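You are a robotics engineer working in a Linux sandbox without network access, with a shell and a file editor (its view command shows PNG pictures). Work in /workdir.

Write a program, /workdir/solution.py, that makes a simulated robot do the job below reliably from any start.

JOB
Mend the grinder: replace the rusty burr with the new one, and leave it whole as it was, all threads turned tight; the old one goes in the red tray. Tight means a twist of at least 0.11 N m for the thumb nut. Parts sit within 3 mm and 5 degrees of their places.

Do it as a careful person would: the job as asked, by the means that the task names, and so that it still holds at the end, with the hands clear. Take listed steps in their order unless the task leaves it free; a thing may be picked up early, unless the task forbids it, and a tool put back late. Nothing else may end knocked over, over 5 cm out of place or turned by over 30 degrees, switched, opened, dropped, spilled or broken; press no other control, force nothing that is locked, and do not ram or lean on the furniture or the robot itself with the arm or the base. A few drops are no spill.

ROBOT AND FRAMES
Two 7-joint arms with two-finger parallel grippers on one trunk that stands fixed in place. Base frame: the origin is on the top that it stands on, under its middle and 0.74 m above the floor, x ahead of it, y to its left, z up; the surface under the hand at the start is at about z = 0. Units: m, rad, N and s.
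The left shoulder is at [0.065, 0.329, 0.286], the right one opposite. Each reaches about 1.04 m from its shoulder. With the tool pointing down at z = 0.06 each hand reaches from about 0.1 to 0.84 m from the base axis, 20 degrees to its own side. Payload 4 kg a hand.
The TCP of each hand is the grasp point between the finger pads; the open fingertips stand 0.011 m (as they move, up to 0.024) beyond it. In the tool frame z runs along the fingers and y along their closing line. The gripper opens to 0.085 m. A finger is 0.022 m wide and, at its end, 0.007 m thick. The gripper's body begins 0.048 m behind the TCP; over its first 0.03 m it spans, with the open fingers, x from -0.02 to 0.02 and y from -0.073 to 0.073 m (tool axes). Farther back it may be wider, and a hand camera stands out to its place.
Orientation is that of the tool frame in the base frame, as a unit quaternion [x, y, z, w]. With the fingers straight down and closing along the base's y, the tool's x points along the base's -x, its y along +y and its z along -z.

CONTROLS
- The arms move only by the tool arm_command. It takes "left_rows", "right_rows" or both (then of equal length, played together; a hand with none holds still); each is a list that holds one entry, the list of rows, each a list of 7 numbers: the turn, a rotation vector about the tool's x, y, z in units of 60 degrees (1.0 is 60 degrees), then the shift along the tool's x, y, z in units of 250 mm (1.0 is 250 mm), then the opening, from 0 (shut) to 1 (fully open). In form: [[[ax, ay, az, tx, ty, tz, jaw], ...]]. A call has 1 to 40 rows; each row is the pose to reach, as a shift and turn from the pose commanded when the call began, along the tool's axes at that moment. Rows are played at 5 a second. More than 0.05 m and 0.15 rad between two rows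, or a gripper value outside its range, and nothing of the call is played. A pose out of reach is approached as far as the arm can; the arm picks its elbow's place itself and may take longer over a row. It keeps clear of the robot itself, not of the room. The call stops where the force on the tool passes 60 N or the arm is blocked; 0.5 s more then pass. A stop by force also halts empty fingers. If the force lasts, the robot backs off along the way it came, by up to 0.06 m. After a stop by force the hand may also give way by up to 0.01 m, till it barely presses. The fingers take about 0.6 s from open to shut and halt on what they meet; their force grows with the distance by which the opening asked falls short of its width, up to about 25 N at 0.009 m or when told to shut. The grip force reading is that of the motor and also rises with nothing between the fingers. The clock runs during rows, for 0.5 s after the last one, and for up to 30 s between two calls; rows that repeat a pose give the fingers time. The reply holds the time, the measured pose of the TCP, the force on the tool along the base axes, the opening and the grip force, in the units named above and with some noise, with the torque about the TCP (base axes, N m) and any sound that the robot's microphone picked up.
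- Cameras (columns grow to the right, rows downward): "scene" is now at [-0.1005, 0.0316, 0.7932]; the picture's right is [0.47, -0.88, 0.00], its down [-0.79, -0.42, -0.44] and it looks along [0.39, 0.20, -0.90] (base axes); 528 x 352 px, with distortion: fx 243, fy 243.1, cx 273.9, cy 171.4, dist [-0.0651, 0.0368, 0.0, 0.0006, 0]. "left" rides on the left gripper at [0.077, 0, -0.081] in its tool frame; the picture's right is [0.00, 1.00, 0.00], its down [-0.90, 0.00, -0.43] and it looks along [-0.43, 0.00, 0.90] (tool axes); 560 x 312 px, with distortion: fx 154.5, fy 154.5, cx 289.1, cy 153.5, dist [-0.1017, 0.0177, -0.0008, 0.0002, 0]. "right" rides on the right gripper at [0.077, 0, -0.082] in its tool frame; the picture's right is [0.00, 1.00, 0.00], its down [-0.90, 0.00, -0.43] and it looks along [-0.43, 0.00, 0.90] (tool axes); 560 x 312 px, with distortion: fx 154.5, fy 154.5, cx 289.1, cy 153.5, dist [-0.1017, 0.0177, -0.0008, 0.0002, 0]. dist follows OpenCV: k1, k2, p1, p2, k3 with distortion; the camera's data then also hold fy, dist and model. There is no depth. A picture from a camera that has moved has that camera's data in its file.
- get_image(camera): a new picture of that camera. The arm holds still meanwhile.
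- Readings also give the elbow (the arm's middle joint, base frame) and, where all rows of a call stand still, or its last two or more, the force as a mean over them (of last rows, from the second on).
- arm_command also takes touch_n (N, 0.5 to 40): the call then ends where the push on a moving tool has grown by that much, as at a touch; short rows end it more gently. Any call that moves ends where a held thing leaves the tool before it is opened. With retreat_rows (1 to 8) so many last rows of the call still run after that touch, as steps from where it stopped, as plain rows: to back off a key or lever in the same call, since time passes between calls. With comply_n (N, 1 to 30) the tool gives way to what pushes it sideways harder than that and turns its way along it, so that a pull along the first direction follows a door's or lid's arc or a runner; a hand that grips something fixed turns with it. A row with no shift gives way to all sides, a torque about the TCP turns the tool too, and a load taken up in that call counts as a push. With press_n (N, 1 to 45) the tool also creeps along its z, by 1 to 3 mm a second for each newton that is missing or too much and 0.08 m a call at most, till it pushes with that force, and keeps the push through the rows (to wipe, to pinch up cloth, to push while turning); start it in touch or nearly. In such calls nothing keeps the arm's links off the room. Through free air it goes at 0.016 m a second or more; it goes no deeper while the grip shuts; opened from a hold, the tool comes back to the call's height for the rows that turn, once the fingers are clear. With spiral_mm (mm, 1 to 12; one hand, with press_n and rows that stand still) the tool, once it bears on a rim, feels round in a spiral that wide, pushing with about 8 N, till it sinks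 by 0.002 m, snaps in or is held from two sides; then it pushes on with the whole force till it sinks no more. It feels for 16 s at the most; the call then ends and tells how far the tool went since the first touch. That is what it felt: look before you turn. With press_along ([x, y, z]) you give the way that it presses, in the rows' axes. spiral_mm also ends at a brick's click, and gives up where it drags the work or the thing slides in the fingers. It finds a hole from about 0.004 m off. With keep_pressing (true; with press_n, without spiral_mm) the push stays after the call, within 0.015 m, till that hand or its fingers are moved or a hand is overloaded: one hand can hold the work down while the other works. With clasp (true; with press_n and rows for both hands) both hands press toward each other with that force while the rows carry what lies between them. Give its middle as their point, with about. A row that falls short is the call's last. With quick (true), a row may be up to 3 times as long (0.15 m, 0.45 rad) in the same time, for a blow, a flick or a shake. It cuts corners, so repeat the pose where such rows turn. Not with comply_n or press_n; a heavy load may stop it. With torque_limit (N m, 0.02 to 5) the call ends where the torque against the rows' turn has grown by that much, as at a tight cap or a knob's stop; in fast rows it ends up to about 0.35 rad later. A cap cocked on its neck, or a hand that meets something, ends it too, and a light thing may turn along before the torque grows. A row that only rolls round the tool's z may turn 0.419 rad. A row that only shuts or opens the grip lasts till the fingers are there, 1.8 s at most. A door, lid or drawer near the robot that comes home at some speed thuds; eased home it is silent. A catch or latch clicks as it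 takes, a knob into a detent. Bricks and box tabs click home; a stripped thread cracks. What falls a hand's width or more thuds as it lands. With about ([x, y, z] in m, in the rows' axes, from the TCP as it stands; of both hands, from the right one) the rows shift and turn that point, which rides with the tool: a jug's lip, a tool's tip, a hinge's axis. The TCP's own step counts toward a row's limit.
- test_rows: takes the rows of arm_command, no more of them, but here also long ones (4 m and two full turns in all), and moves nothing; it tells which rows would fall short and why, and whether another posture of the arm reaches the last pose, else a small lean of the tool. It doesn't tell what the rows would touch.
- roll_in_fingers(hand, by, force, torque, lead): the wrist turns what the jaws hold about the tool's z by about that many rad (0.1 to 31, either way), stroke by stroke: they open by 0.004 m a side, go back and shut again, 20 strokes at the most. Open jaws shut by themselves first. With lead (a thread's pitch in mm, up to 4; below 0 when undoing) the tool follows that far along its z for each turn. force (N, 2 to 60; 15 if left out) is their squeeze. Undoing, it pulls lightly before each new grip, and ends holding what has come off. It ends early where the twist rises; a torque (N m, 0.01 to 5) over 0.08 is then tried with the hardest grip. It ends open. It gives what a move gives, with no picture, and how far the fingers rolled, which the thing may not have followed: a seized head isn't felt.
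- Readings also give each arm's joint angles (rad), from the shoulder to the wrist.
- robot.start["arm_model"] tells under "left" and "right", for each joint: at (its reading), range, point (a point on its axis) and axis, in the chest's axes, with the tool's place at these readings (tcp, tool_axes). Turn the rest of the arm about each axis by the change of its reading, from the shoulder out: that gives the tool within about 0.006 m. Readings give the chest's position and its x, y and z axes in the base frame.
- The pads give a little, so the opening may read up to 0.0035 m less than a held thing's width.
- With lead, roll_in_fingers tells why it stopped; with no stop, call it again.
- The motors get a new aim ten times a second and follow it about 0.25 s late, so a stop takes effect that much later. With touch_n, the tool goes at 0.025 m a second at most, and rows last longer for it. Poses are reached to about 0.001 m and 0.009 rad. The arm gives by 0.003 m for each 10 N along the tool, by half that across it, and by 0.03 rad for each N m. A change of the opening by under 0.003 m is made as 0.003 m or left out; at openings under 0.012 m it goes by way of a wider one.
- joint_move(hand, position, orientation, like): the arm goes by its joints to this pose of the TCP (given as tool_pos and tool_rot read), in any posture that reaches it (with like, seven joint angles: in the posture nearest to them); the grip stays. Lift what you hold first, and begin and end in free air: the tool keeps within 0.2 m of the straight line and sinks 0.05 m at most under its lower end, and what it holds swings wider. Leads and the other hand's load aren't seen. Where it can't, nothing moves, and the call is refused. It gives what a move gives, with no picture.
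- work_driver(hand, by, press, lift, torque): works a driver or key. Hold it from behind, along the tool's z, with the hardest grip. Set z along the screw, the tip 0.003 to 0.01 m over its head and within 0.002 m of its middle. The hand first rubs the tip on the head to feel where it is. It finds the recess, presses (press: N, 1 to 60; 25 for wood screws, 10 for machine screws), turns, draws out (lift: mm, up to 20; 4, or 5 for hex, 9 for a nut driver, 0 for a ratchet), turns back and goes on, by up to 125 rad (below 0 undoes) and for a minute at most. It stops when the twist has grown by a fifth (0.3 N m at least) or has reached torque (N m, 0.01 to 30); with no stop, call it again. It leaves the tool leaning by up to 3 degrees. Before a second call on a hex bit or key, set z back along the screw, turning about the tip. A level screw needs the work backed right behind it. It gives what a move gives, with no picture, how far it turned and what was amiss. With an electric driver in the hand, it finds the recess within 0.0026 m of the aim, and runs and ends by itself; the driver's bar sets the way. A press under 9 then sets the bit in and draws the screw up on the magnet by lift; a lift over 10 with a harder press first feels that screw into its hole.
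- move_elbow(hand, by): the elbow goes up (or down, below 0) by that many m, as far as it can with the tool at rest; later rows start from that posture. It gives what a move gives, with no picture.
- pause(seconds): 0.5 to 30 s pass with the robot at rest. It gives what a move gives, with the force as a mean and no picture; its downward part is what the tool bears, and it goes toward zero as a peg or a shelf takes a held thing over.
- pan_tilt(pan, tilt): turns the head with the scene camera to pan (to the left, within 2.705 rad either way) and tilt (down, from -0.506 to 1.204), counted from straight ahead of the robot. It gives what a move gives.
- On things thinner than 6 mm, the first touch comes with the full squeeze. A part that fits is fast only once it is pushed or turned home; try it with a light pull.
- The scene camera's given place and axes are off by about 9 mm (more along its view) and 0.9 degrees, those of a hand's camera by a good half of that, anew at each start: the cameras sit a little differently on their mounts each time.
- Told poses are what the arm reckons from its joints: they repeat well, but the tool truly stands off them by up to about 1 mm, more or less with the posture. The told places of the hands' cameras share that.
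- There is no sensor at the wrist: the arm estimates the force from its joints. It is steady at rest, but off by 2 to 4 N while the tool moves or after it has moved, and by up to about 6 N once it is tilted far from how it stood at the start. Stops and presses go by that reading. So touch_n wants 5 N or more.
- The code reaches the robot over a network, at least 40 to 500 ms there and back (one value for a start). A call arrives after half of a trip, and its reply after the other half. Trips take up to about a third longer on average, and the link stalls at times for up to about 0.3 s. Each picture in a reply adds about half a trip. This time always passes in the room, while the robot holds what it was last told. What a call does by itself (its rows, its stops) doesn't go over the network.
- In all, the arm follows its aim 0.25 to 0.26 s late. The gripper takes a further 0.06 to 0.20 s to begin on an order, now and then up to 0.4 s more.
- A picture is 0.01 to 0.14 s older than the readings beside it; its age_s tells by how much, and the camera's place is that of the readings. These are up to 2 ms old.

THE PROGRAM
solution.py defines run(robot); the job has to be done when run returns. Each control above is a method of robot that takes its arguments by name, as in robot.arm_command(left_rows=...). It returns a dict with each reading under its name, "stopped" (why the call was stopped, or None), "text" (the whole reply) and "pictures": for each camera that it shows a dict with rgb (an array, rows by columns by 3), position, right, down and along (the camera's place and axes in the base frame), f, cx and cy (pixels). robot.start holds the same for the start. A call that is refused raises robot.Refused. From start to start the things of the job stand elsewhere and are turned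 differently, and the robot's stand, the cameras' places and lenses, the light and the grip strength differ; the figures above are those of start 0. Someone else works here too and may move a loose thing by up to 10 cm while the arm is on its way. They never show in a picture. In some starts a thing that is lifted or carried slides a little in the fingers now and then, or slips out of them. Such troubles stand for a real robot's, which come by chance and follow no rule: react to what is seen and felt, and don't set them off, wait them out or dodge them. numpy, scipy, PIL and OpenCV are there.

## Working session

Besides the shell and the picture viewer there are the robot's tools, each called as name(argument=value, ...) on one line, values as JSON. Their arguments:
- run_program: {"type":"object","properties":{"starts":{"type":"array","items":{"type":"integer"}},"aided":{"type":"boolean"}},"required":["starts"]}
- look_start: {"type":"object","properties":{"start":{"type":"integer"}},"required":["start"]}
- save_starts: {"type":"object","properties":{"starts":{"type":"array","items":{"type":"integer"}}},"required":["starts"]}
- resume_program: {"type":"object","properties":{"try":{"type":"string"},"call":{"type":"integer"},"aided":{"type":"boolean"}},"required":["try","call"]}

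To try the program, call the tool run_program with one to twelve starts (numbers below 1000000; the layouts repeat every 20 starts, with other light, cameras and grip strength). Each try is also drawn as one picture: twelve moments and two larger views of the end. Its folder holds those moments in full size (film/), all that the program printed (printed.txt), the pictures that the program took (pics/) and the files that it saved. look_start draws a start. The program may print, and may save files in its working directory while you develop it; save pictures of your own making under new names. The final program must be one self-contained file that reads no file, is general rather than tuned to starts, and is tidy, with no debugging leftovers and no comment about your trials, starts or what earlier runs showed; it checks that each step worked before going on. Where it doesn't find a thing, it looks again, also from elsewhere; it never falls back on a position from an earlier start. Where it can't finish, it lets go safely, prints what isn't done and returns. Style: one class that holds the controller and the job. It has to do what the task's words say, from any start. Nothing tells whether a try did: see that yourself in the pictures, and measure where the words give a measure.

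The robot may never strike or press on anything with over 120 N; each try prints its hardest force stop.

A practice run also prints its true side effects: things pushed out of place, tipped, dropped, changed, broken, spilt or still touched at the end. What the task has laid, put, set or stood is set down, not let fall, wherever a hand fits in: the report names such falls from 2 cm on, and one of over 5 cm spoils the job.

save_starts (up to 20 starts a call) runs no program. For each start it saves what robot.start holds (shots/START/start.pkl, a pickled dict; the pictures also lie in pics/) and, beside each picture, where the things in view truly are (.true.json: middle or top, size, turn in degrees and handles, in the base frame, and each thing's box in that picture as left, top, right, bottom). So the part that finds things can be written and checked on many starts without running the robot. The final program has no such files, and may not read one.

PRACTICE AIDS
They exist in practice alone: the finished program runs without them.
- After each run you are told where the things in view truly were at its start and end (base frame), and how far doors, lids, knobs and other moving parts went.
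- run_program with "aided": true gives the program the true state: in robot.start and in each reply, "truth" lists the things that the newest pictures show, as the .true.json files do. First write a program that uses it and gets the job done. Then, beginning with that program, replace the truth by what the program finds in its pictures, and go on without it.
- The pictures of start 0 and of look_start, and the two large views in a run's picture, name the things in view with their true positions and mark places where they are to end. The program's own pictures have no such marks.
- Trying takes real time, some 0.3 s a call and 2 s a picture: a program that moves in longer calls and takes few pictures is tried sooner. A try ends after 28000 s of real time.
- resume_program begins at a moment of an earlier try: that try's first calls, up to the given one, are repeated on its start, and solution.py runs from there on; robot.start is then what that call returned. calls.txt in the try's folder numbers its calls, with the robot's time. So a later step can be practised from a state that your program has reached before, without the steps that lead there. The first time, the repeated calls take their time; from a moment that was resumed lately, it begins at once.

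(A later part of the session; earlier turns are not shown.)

View /workdir/pics/m1.png

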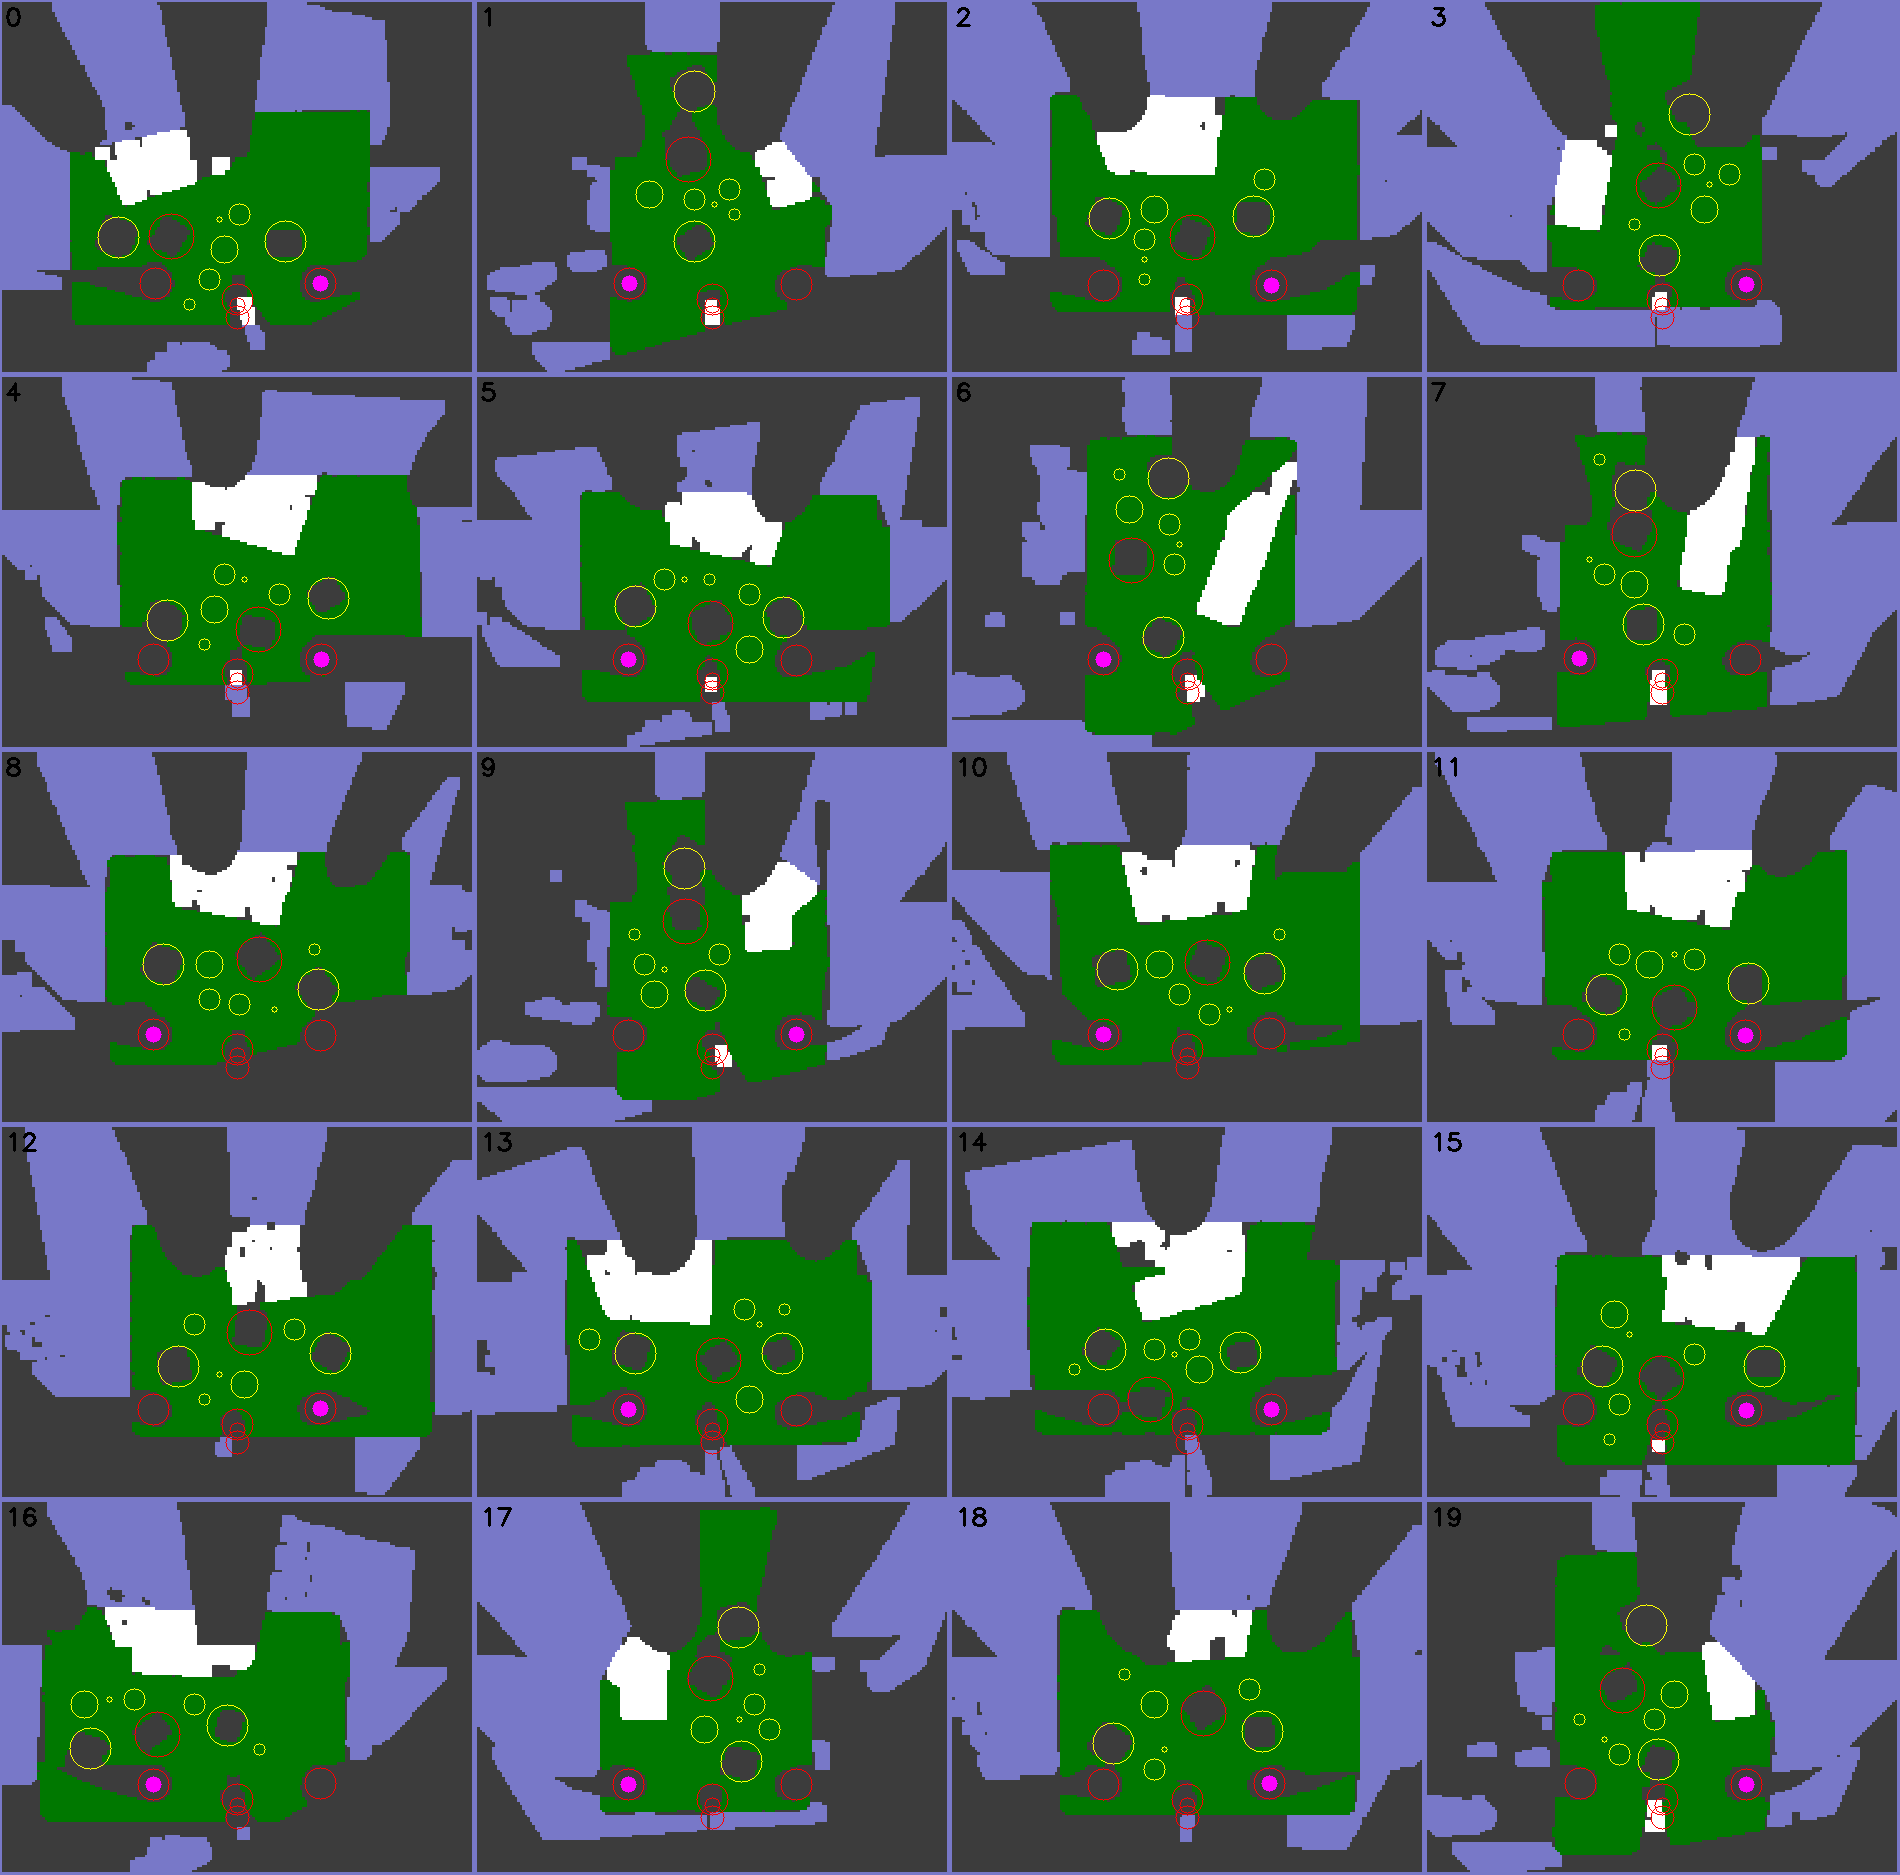

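```bash
cd /workdir; wc -l main.py dbg.py x1.py m1.py; sed -n 1,300p main.py
```

```text
 1125 main.py
   94 dbg.py
   36 x1.py
  106 m1.py
 1361 total
"""Mends a hand coffee grinder: takes it apart, swaps the cone burr and builds it up again.

A thing's pose is (x, y, yaw). A stance of the hand is (x, y, z, yaw, lean): the TCP, the
heading of the side that faces away from the hand's camera, and how far the hand leans that way.
"""
import math
from types import SimpleNamespace as Record

import cv2
import numpy as np
from scipy import ndimage, optimize
from scipy.spatial.transform import Rotation

UP = np.array([0.0, 0.0, 1.0])


def heading(angle):
    """Level unit vectors."""
    return np.stack([np.cos(angle), np.sin(angle), np.zeros(np.shape(angle))], -1)


def wrap(angle, period=math.tau):
    return (angle + period / 2) % period - period / 2


def dot(a, b):
    return np.sum(a * b, -1)


def norm(a):
    return np.linalg.norm(a, axis=-1)


def rotation(vector):
    return Rotation.from_rotvec(vector).as_matrix()


def rise(height):
    """An upward step of a stance."""
    return np.array([0.0, 0.0, height, 0.0, 0.0])


def tool_axes(stance):
    yaw, lean = stance[..., 3], stance[..., 4:]
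    y = heading(yaw + math.pi / 2)
    z = -np.sin(lean) * heading(yaw) - np.cos(lean) * UP
    return np.stack([np.cross(y, z), y, z], -1)


def circle(radius, z, count=24, x=0.0, gap=0.0):
    """Points with outward normals, less an opening toward +x; a negative radius faces inward."""
    normals = heading(gap + (np.arange(count) + 0.5) * (math.tau - 2 * gap) / count)
    return radius * normals + [x, 0.0, z], normals


def sides(half_width, z, along, headings):
    """Points with outward normals on straight edges that face the given headings."""
    angles = np.repeat(headings, len(along))
    shifts = np.tile(along, len(headings))[:, None] * heading(angles + math.pi / 2)
    return half_width * heading(angles) + shifts + z * UP, heading(angles)


def corners(half_width, z, count):
    """The edges of a square near its corners."""
    along = np.linspace(0.034, 0.058, count)
    return sides(half_width, z, np.r_[-along, along], np.arange(4) * math.pi / 2)


def shank(half_width, z, count):
    """The two edges of the crank's arm."""
    points, normals = sides(half_width, z, np.linspace(-0.022, 0.022, count),
                            [math.pi / 2, -math.pi / 2])
    return points + [0.042, 0.0, 0.0], normals


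# Colour classes. A palette row holds log R/G, log B/G and log brightness, less the table's.
TABLE, PALE, WOOD, RED, BLUE, BRASS, BLACK, UNSEEN = range(8)
PALETTE = np.float32([
    (TABLE, 0, 0, 0), (TABLE, 0.02, -0.03, -0.7), (TABLE, 0.04, 0.02, 0.3),
    (PALE, 0.22, 0.08, 0.45), (PALE, 0.22, 0.06, -0.25), (BLACK, 0.25, 0, -1.35),
    (WOOD, 0.58, -0.25, -0.6), (WOOD, 0.5, -0.2, -0.1), (RED, 1.05, 0, -0.6),
    (BLUE, -0.06, 0.42, -0.4), (BRASS, 0.45, -0.8, -0.1), (BRASS, 0.36, -0.5, 0.3)])
GROUND, GREY, RUST = (TABLE, BLUE, RED), (PALE, BLACK), (WOOD, RED)

# Colour channels that fall from the inside of an outline to its outside.
REDDER, YELLOWER, GREYER, BRIGHTER = np.float32(
    [(1, -1, 0), (1, 0, -1), (0.6, -1, 0.4), (0.7, 0.3, 0)])


def other_than(*kinds):
    return [kind for kind in range(UNSEEN) if kind not in kinds]


# A thing is searched by its marks (where which colours show) and measured by its outlines.
MILL_MARKS = [(circle(0.005, 0.163), [BRASS]), (circle(0.033, 0.12), GREY),
              (circle(0.058, 0.03), [WOOD]), (circle(0.14, 0.03), GROUND)]
BOX_MARKS = [(corners(0.059, 0.062, 5), [WOOD]), (corners(0.067, 0.062, 5), other_than(WOOD))]
BOX_OUTLINE = (corners(0.063, 0.062, 18), REDDER)
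MILL_OUTLINES = [BOX_OUTLINE, (circle(0.0455, 0.122, 140), -YELLOWER),
                 (circle(0.0133, 0.164, 70), YELLOWER)]
TRAY_MARKS = {colour: [(circle(0.056, 0.01), [colour]), (circle(0.035, 0.005), [colour]),
                       (circle(0.098, 0.01), [TABLE])] for colour in (RED, BLUE)}

# Parts, top down. seat: height of the foot when built in. hold, ahead, aside, lean: the grip,
# from the foot's middle. The low parts are taken with a lean so that the palm clears the spindle.
PARTS = [
    dict(name="thumb nut", seat=0.148, radius=0.014, hold=0.027, opening=0.038, width=0.0265,
         marks=[(circle(0.0105, 0.016), [BRASS]), (circle(0.004, 0.019), [BRASS, PALE]),
                (circle(0.0175, 0.014), other_than(BRASS))],
         outlines=[(circle(0.0133, 0.016, 70), YELLOWER)]),
    dict(name="crank", seat=0.136, radius=0.056, hold=0.026, opening=0.04, width=0.0232,
         middle=0.0425,
         marks=[(circle(0.009, 0.012), GREY), (shank(0.003, 0.01, 8), GREY),
                (circle(0.008, 0.024, x=0.084), RUST), (shank(0.011, 0.01, 8), GROUND),
                (circle(0.016, 0.012, gap=1.0), GROUND)],
         outlines=[(circle(0.012, 0.012, 70, gap=1.0), GREYER), (shank(0.007, 0.01, 20), GREYER),
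                   (circle(0.013, 0.022, 40, x=0.084), REDDER)]),
    dict(name="cover", seat=0.113, radius=0.046, hold=0.036, opening=0.04, width=0.0237,
         marks=[(circle(0.042, 0.009), GREY), (circle(0.022, 0.009), GREY),
                (circle(0.05, 0.009), other_than(*GREY))],
         outlines=[(circle(0.0455, 0.009, 140), GREYER)]),
    dict(name="hopper", seat=0.074, radius=0.046, hold=0.0615, opening=0.018, width=0.0045,
         aside=0.0432,
         marks=[(circle(0.042, 0.045), [BRASS, WOOD]), (circle(0.03, 0.03), [BRASS]),
                (circle(0.05, 0.045), other_than(BRASS))],
         outlines=[(circle(0.045, 0.045, 140), YELLOWER)]),
    dict(name="ring burr", seat=0.062, radius=0.026, hold=0.037, opening=0.066, width=0.0509,
         ahead=0.004, lean=math.radians(30),
         marks=[(circle(0.0225, 0.023), [PALE]), (circle(0.03, 0.023), other_than(PALE)),
                (circle(0.011, 0.023), other_than(PALE))],
         outlines=[(circle(0.0255, 0.023, 100), GREYER), (circle(-0.0195, 0.023, 80), BRIGHTER)]),
    dict(name="rusty burr", seat=0.062, radius=0.021, hold=0.05, opening=0.034, width=0.0179,
         ahead=0.006, lean=math.radians(30),
         marks=[(circle(0.016, 0.005), RUST), (circle(0.011, 0.015), RUST),
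                (circle(0.025, 0.005), other_than(*RUST))],
         outlines=[(circle(0.0205, 0.002, 80), REDDER)]),
    dict(name="new burr", seat=0.062, radius=0.021, hold=0.05, opening=0.034, width=0.0179,
         ahead=0.006, lean=math.radians(30),
         marks=[(circle(0.0072, 0.036), [PALE]), (circle(0.002, 0.036), other_than(PALE)),
                (circle(0.028, 0.004), GROUND)],
         outlines=[(circle(0.009, 0.036, 50), BRIGHTER), (circle(-0.0053, 0.036, 30), BRIGHTER)])]

JAW_SPAN = 0.085
OVER_MILL = 0.19       # a foot at this height clears the whole grinder
OVER_TABLE = 0.075     # and at this one all that lies on the table
OVER_LEAFLET = 0.3
SPINDLE_TOP = 0.159
PITCH = 0.001
MOST_TURNS = 12
ROLL_STEP = 0.25
TIGHT = 0.25           # N m
MAP_CELL, MAP_CORNER, MAP_SHAPE = 0.01, np.array([-0.3, -0.95]), (150, 190)
MAST = [(0.0, 0.0, 0.065, 0.12), (-0.02, 0.0, 0.035, 0.35), (-0.07, 0.0, 0.05, 1.0)]
# Balls (x, y, z, radius) that wrap the hand, in the tool frame.
HAND_BALLS = np.array([
    (0, 0.025, 0, 0.018), (0, -0.025, 0, 0.018), (0, 0.045, -0.055, 0.03),
    (0, -0.045, -0.055, 0.03), (0.07, 0.025, -0.1, 0.035), (0.07, -0.025, -0.1, 0.035),
    (0, 0, -0.12, 0.045), (0, 0, -0.2, 0.05), (0, 0, -0.3, 0.055)])


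class GrinderMender:
    """Finds the things, drives one arm and does the job. A part that is lost raises LookupError."""

    def __init__(self, robot):
        self.robot = robot
        self.reading = robot.start
        self.arms = {hand: self.read_arm(hand) for hand in ("left", "right")}
        self.mounts = {camera: np.zeros(6) for camera in ("scene", "left", "right")}
        self.parts = [Record(**{"ahead": 0.0, "aside": 0.0, "lean": 0.0, "middle": 0.0, **part},
                             pose=None, z=part["seat"], off=0.0, turn=0.0) for part in PARTS]
        self.nut, self.crank, self.cover, self.hopper, self.ring, self.rusty, self.new = self.parts
        self.hand = self.held = self.here = self.axes = self.mill = self.nut_top = None
        self.opening = JAW_SPAN
        self.views, self.trays, self.blocked = [], {}, []
        self.free = self.to_leaflet = self.to_wall = None

    # ------------------------------------------------------------------ seeing

    def develop(self, camera, picture):
        """Makes a view of a picture: its colour classes and the camera's corrected place."""
        rgb = picture["rgb"].astype(np.float32)
        soft = cv2.GaussianBlur(rgb, (0, 0), 0.7) + 3
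        tone = np.log(np.dstack([soft[..., ::2] / soft[..., 1:2], soft.mean(2)]))
        green = (tone[..., :2].max(2) < -0.02) & (tone[..., :2].mean(2) < -0.12) & (tone[..., 2] > 3.6)
        if green.any():
            tone -= np.median(tone[green], 0)
        apart = (tone[:, :, None] - PALETTE[:, 1:]) * np.float32([1, 1, 0.35])
        kinds = PALETTE[dot(apart, apart).argmin(2), 0].astype(np.uint8)
        view = Record(camera=camera, picture=picture, rgb=rgb, kinds=kinds, reading=self.reading)
        self.remount(view, self.mounts[camera])
        return view

    def look(self, camera=None):
        camera = camera or self.hand
        return self.develop(camera, self.robot.get_image(camera=camera)["pictures"][camera])

    @staticmethod
    def remount(view, mount):
        """Shifts and turns a view's camera in its own axes."""
        told = np.array([view.picture[key] for key in ("right", "down", "along")], float)
        view.eye = view.picture["position"] + mount[:3] @ told
        view.axes = rotation(mount[3:]) @ told

    @staticmethod
    def project(view, points):
        """Rows and columns at which points show."""
        lens = view.picture
        seen = (points - view.eye) @ view.axes.T
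        x, y = (seen[..., k] / np.maximum(seen[..., 2], 1e-3) for k in (0, 1))
        k1, k2, p1, p2, k3 = lens["dist"]
        r2 = x * x + y * y
        scale = 1 + r2 * (k1 + r2 * (k2 + r2 * k3))
        column = lens["cx"] + lens["f"] * (x * scale + 2 * p1 * x * y + p2 * (r2 + 2 * x * x))
        row = lens["cy"] + lens["fy"] * (y * scale + p1 * (r2 + 2 * y * y) + 2 * p2 * x * y)
        return np.where(r2 < 7, [row, column], -9.0)

    def sample(self, view, image, points, outside=0.0):
        return ndimage.map_coordinates(image.astype(np.float32), self.project(view, points),
                                       order=1, cval=outside)

    @staticmethod
    def placed(shape, pose, z=0.0):
        turn = rotation(pose[2] * UP)
        return shape[0] @ turn.T + [pose[0], pose[1], z], shape[1] @ turn.T

    def share(self, view, mark, pose, z=0.0):
        """How much of a mark shows its colours."""
        return self.sample(view, np.isin(view.kinds, mark[1]), self.placed(mark[0], pose, z)[0]).mean()

    def search(self, view, marks, near, z=0.0, span=0.15, step=0.0015, turns=(0.0,)):
        """The pose within a span at which the marks fit best, and how well (0 to 1)."""
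        size = 2 * round(span / step) + 1
        layers = []
        for (points, _), kinds in marks:
            rim = int(norm(points[:, :2]).max() / step) + 1
            ticks = (np.arange(size + 2 * rim) - size // 2 - rim) * step
            grid = np.meshgrid(near[0] + ticks, near[1] + ticks, z + points[0, 2], indexing="ij")
            layer = self.sample(view, np.isin(view.kinds, kinds), np.concatenate(grid, 2))
            layers.append((points, rim, cv2.GaussianBlur(layer, (0, 0), 0.8)))
        ticks = (np.arange(size) - size // 2) * step
        nearness = 1 - 0.05 * np.hypot(*np.meshgrid(ticks, ticks)) / span
        best = (np.array(near, float), 0.0)
        for yaw in near[2] + np.asarray(turns):
            score = 1.0
            for points, rim, layer in layers:
                cells = np.rint((points @ rotation(yaw * UP).T)[:, :2] / step).astype(int) + rim
                hits = sum(layer[i:i + size, j:j + size] for i, j in cells)
                score = score * (0.02 + hits / len(cells))
            score = score ** (1 / len(layers)) * nearness
            i, j = np.unravel_index(score.argmax(), score.shape)
            if score[i, j] > best[1]:
                best = (np.array([near[0] + ticks[i], near[1] + ticks[j], yaw]), score[i, j])
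        return best

    def edges(self, view, outline, pose, z, reach):
        """Finds an outline's edge within some pixels along each of its normals."""
        points, normals = self.placed(outline[0], pose, z)
        pixel = norm(points.mean(0) - view.eye) / view.picture["f"]
        steps = np.arange(-int(3 * reach) - 6, int(3 * reach) + 7) * pixel / 3
        probes = points[:, None] + steps[:, None] * normals[:, None]
        profile = self.sample(view, view.rgb @ outline[1], probes, np.nan)
        fall = np.nan_to_num(-3 * ndimage.gaussian_filter1d(profile, 2.0, axis=1, order=1))[:, 5:-5]
        peak = fall[:, 1:-1].argmax(1) + 1
        a, b, c = (fall[np.arange(len(fall)), peak + k] for k in (-1, 0, 1))
        found = (b > a) & (b >= c) & (b > 0)
        shift = steps[5 + peak] + found * pixel / 6 * (a - c) / np.minimum(a - 2 * b + c, -1e-6)
        weight = found * np.minimum(b / max(np.percentile(b, 60), 2), 1) ** 2
        return Record(points=points, normals=normals, shift=shift, weight=weight, pixel=pixel)

    def measure(self, view, outlines, pose, z=0.0, reaches=(3, 2, 1.5)):
        """Lays outlines on their edges: the pose, each one's growth and the share that fits."""
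        pose = np.array(pose, float)
        for reach in reaches:
            slopes, shifts, weights = [], [], []
            for k, outline in enumerate(outlines):
                edge = self.edges(view, outline, pose, z, reach)
                slope = np.zeros((len(edge.points), 3 + len(outlines)))
                slope[:, :2] = edge.normals[:, :2]
                slope[:, 2] = np.cross(edge.points - [*pose[:2], 0], edge.normals)[:, 2]
                slope[:, 3 + k] = 1
                slopes.append(slope / edge.pixel)
                shifts.append(edge.shift / edge.pixel)
                weights.append(edge.weight)
            slope, shift, weight = map(np.concatenate, (slopes, shifts, weights))
            prior = np.diag([1e4, 1e4, 10] + [3e5] * len(outlines))
            change = np.zeros(len(prior))
            for scatter in (2, 1, 0.6, 0.4, 0.4):
                trust = weight / (1 + ((shift - slope @ change) / scatter) ** 2) ** 2
                change = np.linalg.solve((slope.T * trust) @ slope + prior, slope.T @ (trust * shift))
            pose += change[:3]
        return pose, change[3:], np.mean((np.abs(shift - slope @ change) < 0.6) & (weight > 0.1))

    def solve_mount(self, views, poses):
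        """Fits the hand camera's mount to views of the whole grinder; tells the misfit in pixels."""
        rays = []
        for view, pose in zip(views, poses):
            for k, outline in enumerate(MILL_OUTLINES):
                own = self.measure(view, [outline], pose)[0]
                edge = self.edges(view, outline, own, 0.0, 1.5)
                seen = edge.points + edge.shift[:, None] * edge.normals - view.eye
```

```bash
cd /workdir; sed -n 301,600p main.py
```

```text
                rays.append((view, k, seen @ view.axes.T, np.sqrt(edge.weight) / edge.pixel))

        def misfits(x):
            terms = [x[:3] / 0.01, x[3:6] / 0.02, x[9:] / 0.0005]
            for view, k, seen, weight in rays:
                self.remount(view, x[:6])
                (points, normals), ray = MILL_OUTLINES[k][0], seen @ view.axes
                hit = view.eye + ray * ((points[:, 2] - view.eye[2]) / ray[:, 2])[:, None]
                hit = (hit - [x[6], x[7], 0]) @ rotation(x[8] * UP)
                off = norm(hit[:, :2]) - norm(points[:, :2]) if k else dot(hit - points, normals)
                terms.append((off - x[9 + k]) * weight)
            return np.concatenate(terms)

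        guess = np.r_[self.mounts[self.hand], poses[-1], np.zeros(len(MILL_OUTLINES))]
        fit = optimize.least_squares(misfits, guess, loss="soft_l1", f_scale=0.3, x_scale=0.001)
        return fit.x[:6], fit.x[6:9], np.percentile(np.abs(fit.fun), 75)

    def without_robot(self, view):
        """A view's colour classes, less the fingers and the arms."""
        kinds = view.kinds.copy()
        if view.camera != "scene":
            kinds[int(view.picture["cy"]) + 15:] = UNSEEN
        for hand, arm in self.arms.items():
            tcp, axes = self.tool_pose(hand, view.reading)
            joints = [arm.shoulder * [1, 1, 0], arm.shoulder, view.reading[f"{hand}_elbow"]]
            if hand != view.camera:
                joints += [tcp - arm.lengths[2] * axes[:, 2], tcp]
            points = np.concatenate([np.linspace(a, b, 15) for a, b in zip(joints, joints[1:])])
            for point, (row, column) in zip(points, self.project(view, points).T):
                if row != -9:
                    size = 0.08 * view.picture["f"] / ((point - view.eye) @ view.axes[2])
                    cv2.circle(kinds, (int(column), int(row)), int(size), UNSEEN, -1)
        return kinds

    def draw_map(self):
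        """Distances from each cell of the table to what isn't bare top, the leaflet and the walls."""
        cells = np.stack(np.indices(MAP_SHAPE), -1) * MAP_CELL + MAP_CORNER
        points = np.dstack([cells, np.zeros(MAP_SHAPE)])
        bare, ground, pale = np.zeros((3, *MAP_SHAPE), bool)
        for view in self.views:
            kinds = self.without_robot(view)
            for layer, wanted in ((bare, [TABLE]), (ground, [TABLE, BLUE]), (pale, [PALE])):
                seen = self.sample(view, np.isin(kinds, wanted), points) > 0.6
                layer |= ndimage.binary_opening(seen, np.ones((3, 3)))
        patches = ndimage.label(ground)[0]
        table = np.argwhere(patches == np.bincount(patches[ground]).argmax())
        hull = cv2.convexHull(table[:, ::-1].astype(np.int32))
        inside = cv2.fillConvexPoly(np.zeros(MAP_SHAPE, np.uint8), hull, 1) > 0
        solid = ndimage.binary_opening(pale & ~ground, np.ones((5, 5)))
        leaflet = ndimage.binary_opening(solid & inside, np.ones((5, 5)))
        self.free, self.to_leaflet, self.to_wall = (
            MAP_CELL * ndimage.distance_transform_edt(np.pad(layer[1:-1, 1:-1], 1))
            for layer in (bare & inside, ~leaflet, ~(solid & ~inside)))

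    @staticmethod
    def on_map(layer, points):
        cells = np.moveaxis((points[..., :2] - MAP_CORNER) / MAP_CELL, -1, 0)
        return ndimage.map_coordinates(layer, cells, order=1)

    # ---------------------------------------------------------------- planning

    def read_arm(self, hand):
        model = self.reading["arm_model"][hand]
        chest = np.array(self.reading["chest axes"])
        points = np.array([*model["point"], model["tcp"]]) @ chest + self.reading["chest position"]
        axes = np.array(model["axis"]) @ chest
        return Record(at=model["at"], limits=np.array(model["range"]).T, points=points,
                      axes=axes / norm(axes)[:, None], tool=(np.array(model["tool_axes"]) @ chest).T,
                      shoulder=points[1], side=np.sign(axes[0, 2]),
                      lengths=norm(np.diff(points[1::2], axis=0)))

    @staticmethod
    def chain(arm, angles):
        """The joints' points (the TCP last), their axes and the tool's axes at these angles."""
        points, axes, tool = arm.points.copy(), arm.axes.copy(), arm.tool
        for k, turn in reversed(list(enumerate(rotation(axes * (angles - arm.at)[:, None])))):
            points[k + 1:] = points[k] + (points[k + 1:] - points[k]) @ turn.T
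            axes[k + 1:], tool = axes[k + 1:] @ turn.T, turn @ tool
        return points, axes, tool

    def posture(self, stance):
        """Joint angles, elbow and wrist at a stance, with the elbow straight up."""
        arm, axes = self.arms[self.hand], tool_axes(stance)
        upper, fore, hand = arm.lengths
        wrist = stance[..., :3] - hand * axes[..., 2]
        span = wrist - arm.shoulder
        swing = np.arctan2(span[..., 1], span[..., 0])
        bend = np.arccos(np.clip((dot(span, span) - upper ** 2 - fore ** 2) / (2 * upper * fore), -1, 1))
        tilt = (np.arctan2(norm(span[..., :2]), span[..., 2])
                - np.arctan2(fore * np.sin(bend), upper + fore * np.cos(bend)))
        upper_way, fore_way = (np.sin(a)[..., None] * heading(swing) + np.cos(a)[..., None] * UP
                               for a in (tilt, tilt + bend))
        hinge, wrist_hinge = heading(swing + math.pi / 2), np.cross(fore_way, axes[..., 2])
        twist = np.arctan2(dot(np.cross(wrist_hinge, hinge), fore_way), dot(hinge, wrist_hinge))
        roll = np.arctan2(dot(np.cross(wrist_hinge, axes[..., 1]), axes[..., 2]),
                          -dot(wrist_hinge, axes[..., 1]))
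        angles = [arm.side * swing, tilt, 0 * tilt, bend, arm.side * twist,
                  np.arccos(np.clip(dot(fore_way, axes[..., 2]), -1, 1)), arm.side * roll]
        return np.stack(angles, -1), arm.shoulder + upper * upper_way, wrist

    def poised(self, path, sway=0.9):
        """How many stances of a path the arm will pass with its elbow up and off the walls.

        Along rows the arm moves its joints as little as it can, which lets the elbow wander.
        """
        arm, angles = self.arms[self.hand], self.joints
        upright, elbows, _ = self.posture(path)
        room = np.minimum(self.on_map(self.to_wall, elbows) - 0.015, 0.13)
        for k, stance in enumerate(path):
            for _ in range(2):
                points, axes, tool = self.chain(arm, angles)
                slopes = np.hstack([np.cross(axes, points[7] - points[:7]), axes]).T
                turn = Rotation.from_matrix(tool_axes(stance) @ tool.T).as_rotvec()
                angles = angles + np.linalg.pinv(slopes, 1e-3) @ np.r_[stance[:3] - points[7], turn]
            if (np.abs(angles - upright[k])[[0, 2]].max() > sway
                    or np.any(np.clip(angles, *arm.limits + [[0.04], [-0.04]]) != angles)
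                    or self.on_map(self.to_wall, points[3:4])[0] < room[k]):
                return k
        return len(path)

    @staticmethod
    def middle(part):
        return part.pose[:2] + part.middle * heading(part.pose[2])[:2]

    def posts(self, near=None):
        """Upright cylinders (x, y, radius, height) round what stands about, less that at a pose."""
        robot = MAST + [(*arm.shoulder[:2], 0.065, 0.4) for arm in self.arms.values()]
        things = [(*self.mill[:2], 0.095, 0.17), *self.blocked]
        things += [(*pose[:2], 0.085, 0.03) for pose in self.trays.values()]
        things += [(*self.middle(part), part.radius, 0.045) for part in self.parts
                   if part.pose is not None and part is not self.held]
        return robot + [post for post in things if near is None or norm(near[:2] - post[:2]) > 0.05]

    def crowding(self, stance, posts):
        """Grows from zero as the hand or the forearm comes near something."""
        _, elbow, wrist = self.posture(stance)
        balls = stance[..., None, :3] + HAND_BALLS[:, :3] @ np.swapaxes(tool_axes(stance), -1, -2)
        balls = np.concatenate([balls, np.stack([elbow, (elbow + wrist) / 2], -2)], -2)
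        z = balls[..., 2]
        gaps = [self.on_map(self.to_wall, balls),
                np.hypot(self.on_map(self.to_leaflet, balls) + 0.2 * z, np.maximum(z - 0.27, 0))]
        gaps += [np.hypot(np.maximum(norm(balls[..., :2] - (x, y)) - radius, 0), np.maximum(z - top, 0))
                 for x, y, radius, top in posts]
        gaps = np.min(gaps, 0) - np.r_[HAND_BALLS[:, 3], 0.05, 0.05]
        return np.sum(np.maximum(1 - gaps / 0.04, 0) ** 2, -1)

    def strain(self, stance):
        """Grows from zero as the arm comes near a limit."""
        angles, _, wrist = self.posture(stance)
        span = wrist - self.arms[self.hand].shoulder
        excess = [(norm(span) - 0.69) / 0.015, (0.29 - norm(span)) / 0.015,
                  (0.16 - norm(span[..., :2])) / 0.04, (np.abs(angles[..., 4]) - 1.5) / 0.5,
                  (angles[..., 5] - 1.7) / 0.15, (0.45 - angles[..., 5]) / 0.2,
                  (np.abs(angles[..., 6]) - 2.4) / 0.4]
        return np.sum(np.maximum(excess, 0) ** 2, 0)

    @staticmethod
    def stance(where, z, yaw, lean=0.0, ahead=0.0, aside=0.0):
        point = np.asarray(where)[..., :2] + (
            ahead * heading(yaw) + aside * heading(yaw + math.pi / 2))[..., :2]
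        return np.stack(np.broadcast_arrays(point[..., 0], point[..., 1], z, yaw, lean), -1)

    def gripping(self, part, where, z, yaw):
        """The stance that holds a part with its foot at a place."""
        ahead = part.ahead + (part.off if part is self.held else 0.0)
        return self.stance(where, z + part.hold, yaw, part.lean, ahead, part.aside)

    def viewing(self, part, where, z, yaw):
        """The stance near that grip that has the camera about straight over the place."""
        return self.stance(where, z + part.hold, yaw, part.lean, 0.055 if part.lean else 0.077)

    def easy_yaw(self, where):
        """The heading at which the last joint stands in the middle of its range."""
        span = np.asarray(where)[..., :2] - self.arms[self.hand].shoulder[:2]
        return np.arctan2(span[..., 1], span[..., 0]) + math.pi

    def effort(self, part, where, z, yaw, posts):
        """How awkward it is to see and to grip a part at a place with some heading."""
        over = OVER_MILL if z > 0.03 else OVER_TABLE
        stances = [self.gripping(part, where, z, yaw), self.viewing(part, where, over, yaw),
                   self.viewing(part, where, OVER_MILL, yaw), self.gripping(part, where, OVER_MILL, yaw)]
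        roll = yaw - self.easy_yaw(where)
        change = 0.0 if self.here is None else roll - (self.here[3] - self.easy_yaw(self.here))
        return (sum(self.strain(stance) + self.crowding(stance, posts) for stance in stances)
                + 0.03 * roll ** 2 + 0.06 * change ** 2)

    def best_yaw(self, part, pose, z):
        """The best heading for a grip, and its effort. The crank is gripped along its arm."""
        easy = self.easy_yaw(pose)
        if part is self.crank:
            turns = np.array([part.turn] if part is self.held else [0.0, math.pi])
            yaws = easy + wrap(pose[2] + turns - easy)
        else:
            yaws = easy + np.linspace(-2.6, 2.6, 27)
        efforts = self.effort(part, pose, z, yaws, self.posts(pose))
        return yaws[efforts.argmin()], efforts.min()

    def choose_hand(self):
        efforts = {}
        for self.hand in self.arms:
            places = [(part, self.mill, part.seat) for part in self.parts]
            places += [(self.rusty, self.trays[RED], 0.0), (self.new, self.trays[BLUE], 0.0)]
            elbow = self.posture(self.gripping(self.nut, self.mill, self.nut.seat, 0.0))[1]
            efforts[self.hand] = (sum(self.best_yaw(*place)[1] for place in places)
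                                  + max(0.3 - self.on_map(self.to_wall, elbow[None])[0], 0) * 20)
        self.hand = min(efforts, key=efforts.get)
        return efforts

    def free_spot(self, part):
        """A bare place near the grinder to lay a part, and the heading to do it with."""
        cells = np.argwhere(self.free[::2, ::2] > part.radius + 0.025)
        spots, posts = cells * 2 * MAP_CELL + MAP_CORNER, self.posts()
        for x, y, radius, _ in posts:
            spots = spots[norm(spots - (x, y)) > radius + part.radius + 0.02]
        if not len(spots):
            raise RuntimeError(f"there is no room for the {part.name}")
        yaws = self.easy_yaw(spots)[:, None] + np.linspace(-2.0, 2.0, 11)
        feet = spots[:, None] - part.middle * heading(yaws - part.turn)[..., :2]
        ways = np.linspace(spots, self.mill[:2], 12)[:-3]
        drawbacks = (3 * norm(spots - self.mill[:2])
                     + 10 * np.maximum(part.radius + 0.06 - self.on_map(self.free, spots), 0)
                     + 10 * np.maximum(0.14 - self.on_map(self.to_leaflet, ways).min(0), 0))
        efforts = self.effort(part, feet, 0.0, yaws, posts) + drawbacks[:, None]
        best = np.unravel_index(efforts.argmin(), efforts.shape)
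        return np.r_[feet[best], yaws[best] - part.turn], yaws[best]

    def stroke_range(self):
        """The least and the greatest heading between which the hand can turn on the nut."""
        yaws = self.easy_yaw(self.mill) + np.linspace(-2.5, 2.5, 51)
        stances = self.gripping(self.nut, self.mill, self.nut.seat, yaws)
        crowding = self.crowding(stances, self.posts(self.mill))
        runs = ndimage.label(crowding <= crowding.min() + 0.6)[0]
        return yaws[runs == np.bincount(runs[runs > 0]).argmax()][[0, -1]]

    # ------------------------------------------------------------------ moving

    @staticmethod
    def tool_pose(hand, reading):
        return (np.array(reading[f"{hand}_tool_pos"], float),
                Rotation.from_quat(reading[f"{hand}_tool_rot"]).as_matrix())

    @property
    def gap(self):
        return self.reading[f"{self.hand}_finger_gap"]

    @property
    def joints(self):
        return np.array(self.reading[f"{self.hand}_joint angles"])

    def holds(self, part):
        return abs(self.gap - part.width) < min(0.003, 0.6 * part.width)

    def take_stock(self, reading, goal=None, yaw=None):
        """Notes where the hand is. Its turn counts as commanded unless it fell short of the goal."""
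        self.reading = reading
        tcp, self.axes = self.tool_pose(self.hand, reading)
        arrived = (goal is not None and not reading["stopped"] and "out of reach" not in reading["text"]
                   and norm(tcp - goal[:3]) < 0.008 and np.abs(self.axes - tool_axes(goal)).max() < 0.04)
        if arrived:
            self.here, self.axes = np.r_[tcp, goal[3:]], tool_axes(goal)
        else:
            yaw = self.here[3] if yaw is None else yaw
            yaw += wrap(math.atan2(-self.axes[0, 1], self.axes[1, 1]) - yaw)
            self.here = np.r_[tcp, yaw, math.atan2(self.axes[2, 0], -self.axes[2, 2])]
        if self.held and not self.holds(self.held):
            lost, self.held = self.held, None
            raise LookupError(f"the {lost.name} has left the fingers")
        return arrived

    def play(self, turns, shifts, goal, **options):
        rows = [[*map(float, turn / math.radians(60)), *map(float, shift / 0.25), self.opening / JAW_SPAN]
                for turn, shift in zip(turns, shifts)]
        reading = self.robot.arm_command(**{f"{self.hand}_rows": [rows]}, **options)
        return self.take_stock(reading, goal, (self.here[3] + goal[3]) / 2)

    def steps(self, stances, step=0.04):
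        """Straight lines from here through some stances, cut into rows."""
        path = [self.here]
        for stance in stances:
            change = stance - path[-1]
            count = math.ceil(max(norm(change[:3]) / step, norm(change[3:]) / 0.135, 0.1))
            path += list(np.linspace(path[-1], stance, count + 1)[1:])
        return np.array(path[1:])

    def move(self, *stances, step=0.04, **options):
        """Goes straight from stance to stance; tells whether it got to the last."""
        path = self.steps(stances, step)
        while len(path):
            count = max(np.cumprod(np.abs(path[:40, 3] - self.here[3]) < 2.8).sum(), 1)
            rows, path = path[:count], path[count:]
            turns = Rotation.from_matrix(self.axes.T @ tool_axes(rows)).as_rotvec()
            if not self.play(turns, (rows[:, :3] - self.here[:3]) @ self.axes, rows[-1], **options):
                return False
        return True

    def twist(self, yaw, pitch=0.0, point=None, **options):
        """Rolls the upright hand toward a heading, as far as the elbow lets it; tells the angle.

        At the end it follows a thread's pitch, or goes to a point.
        """
```

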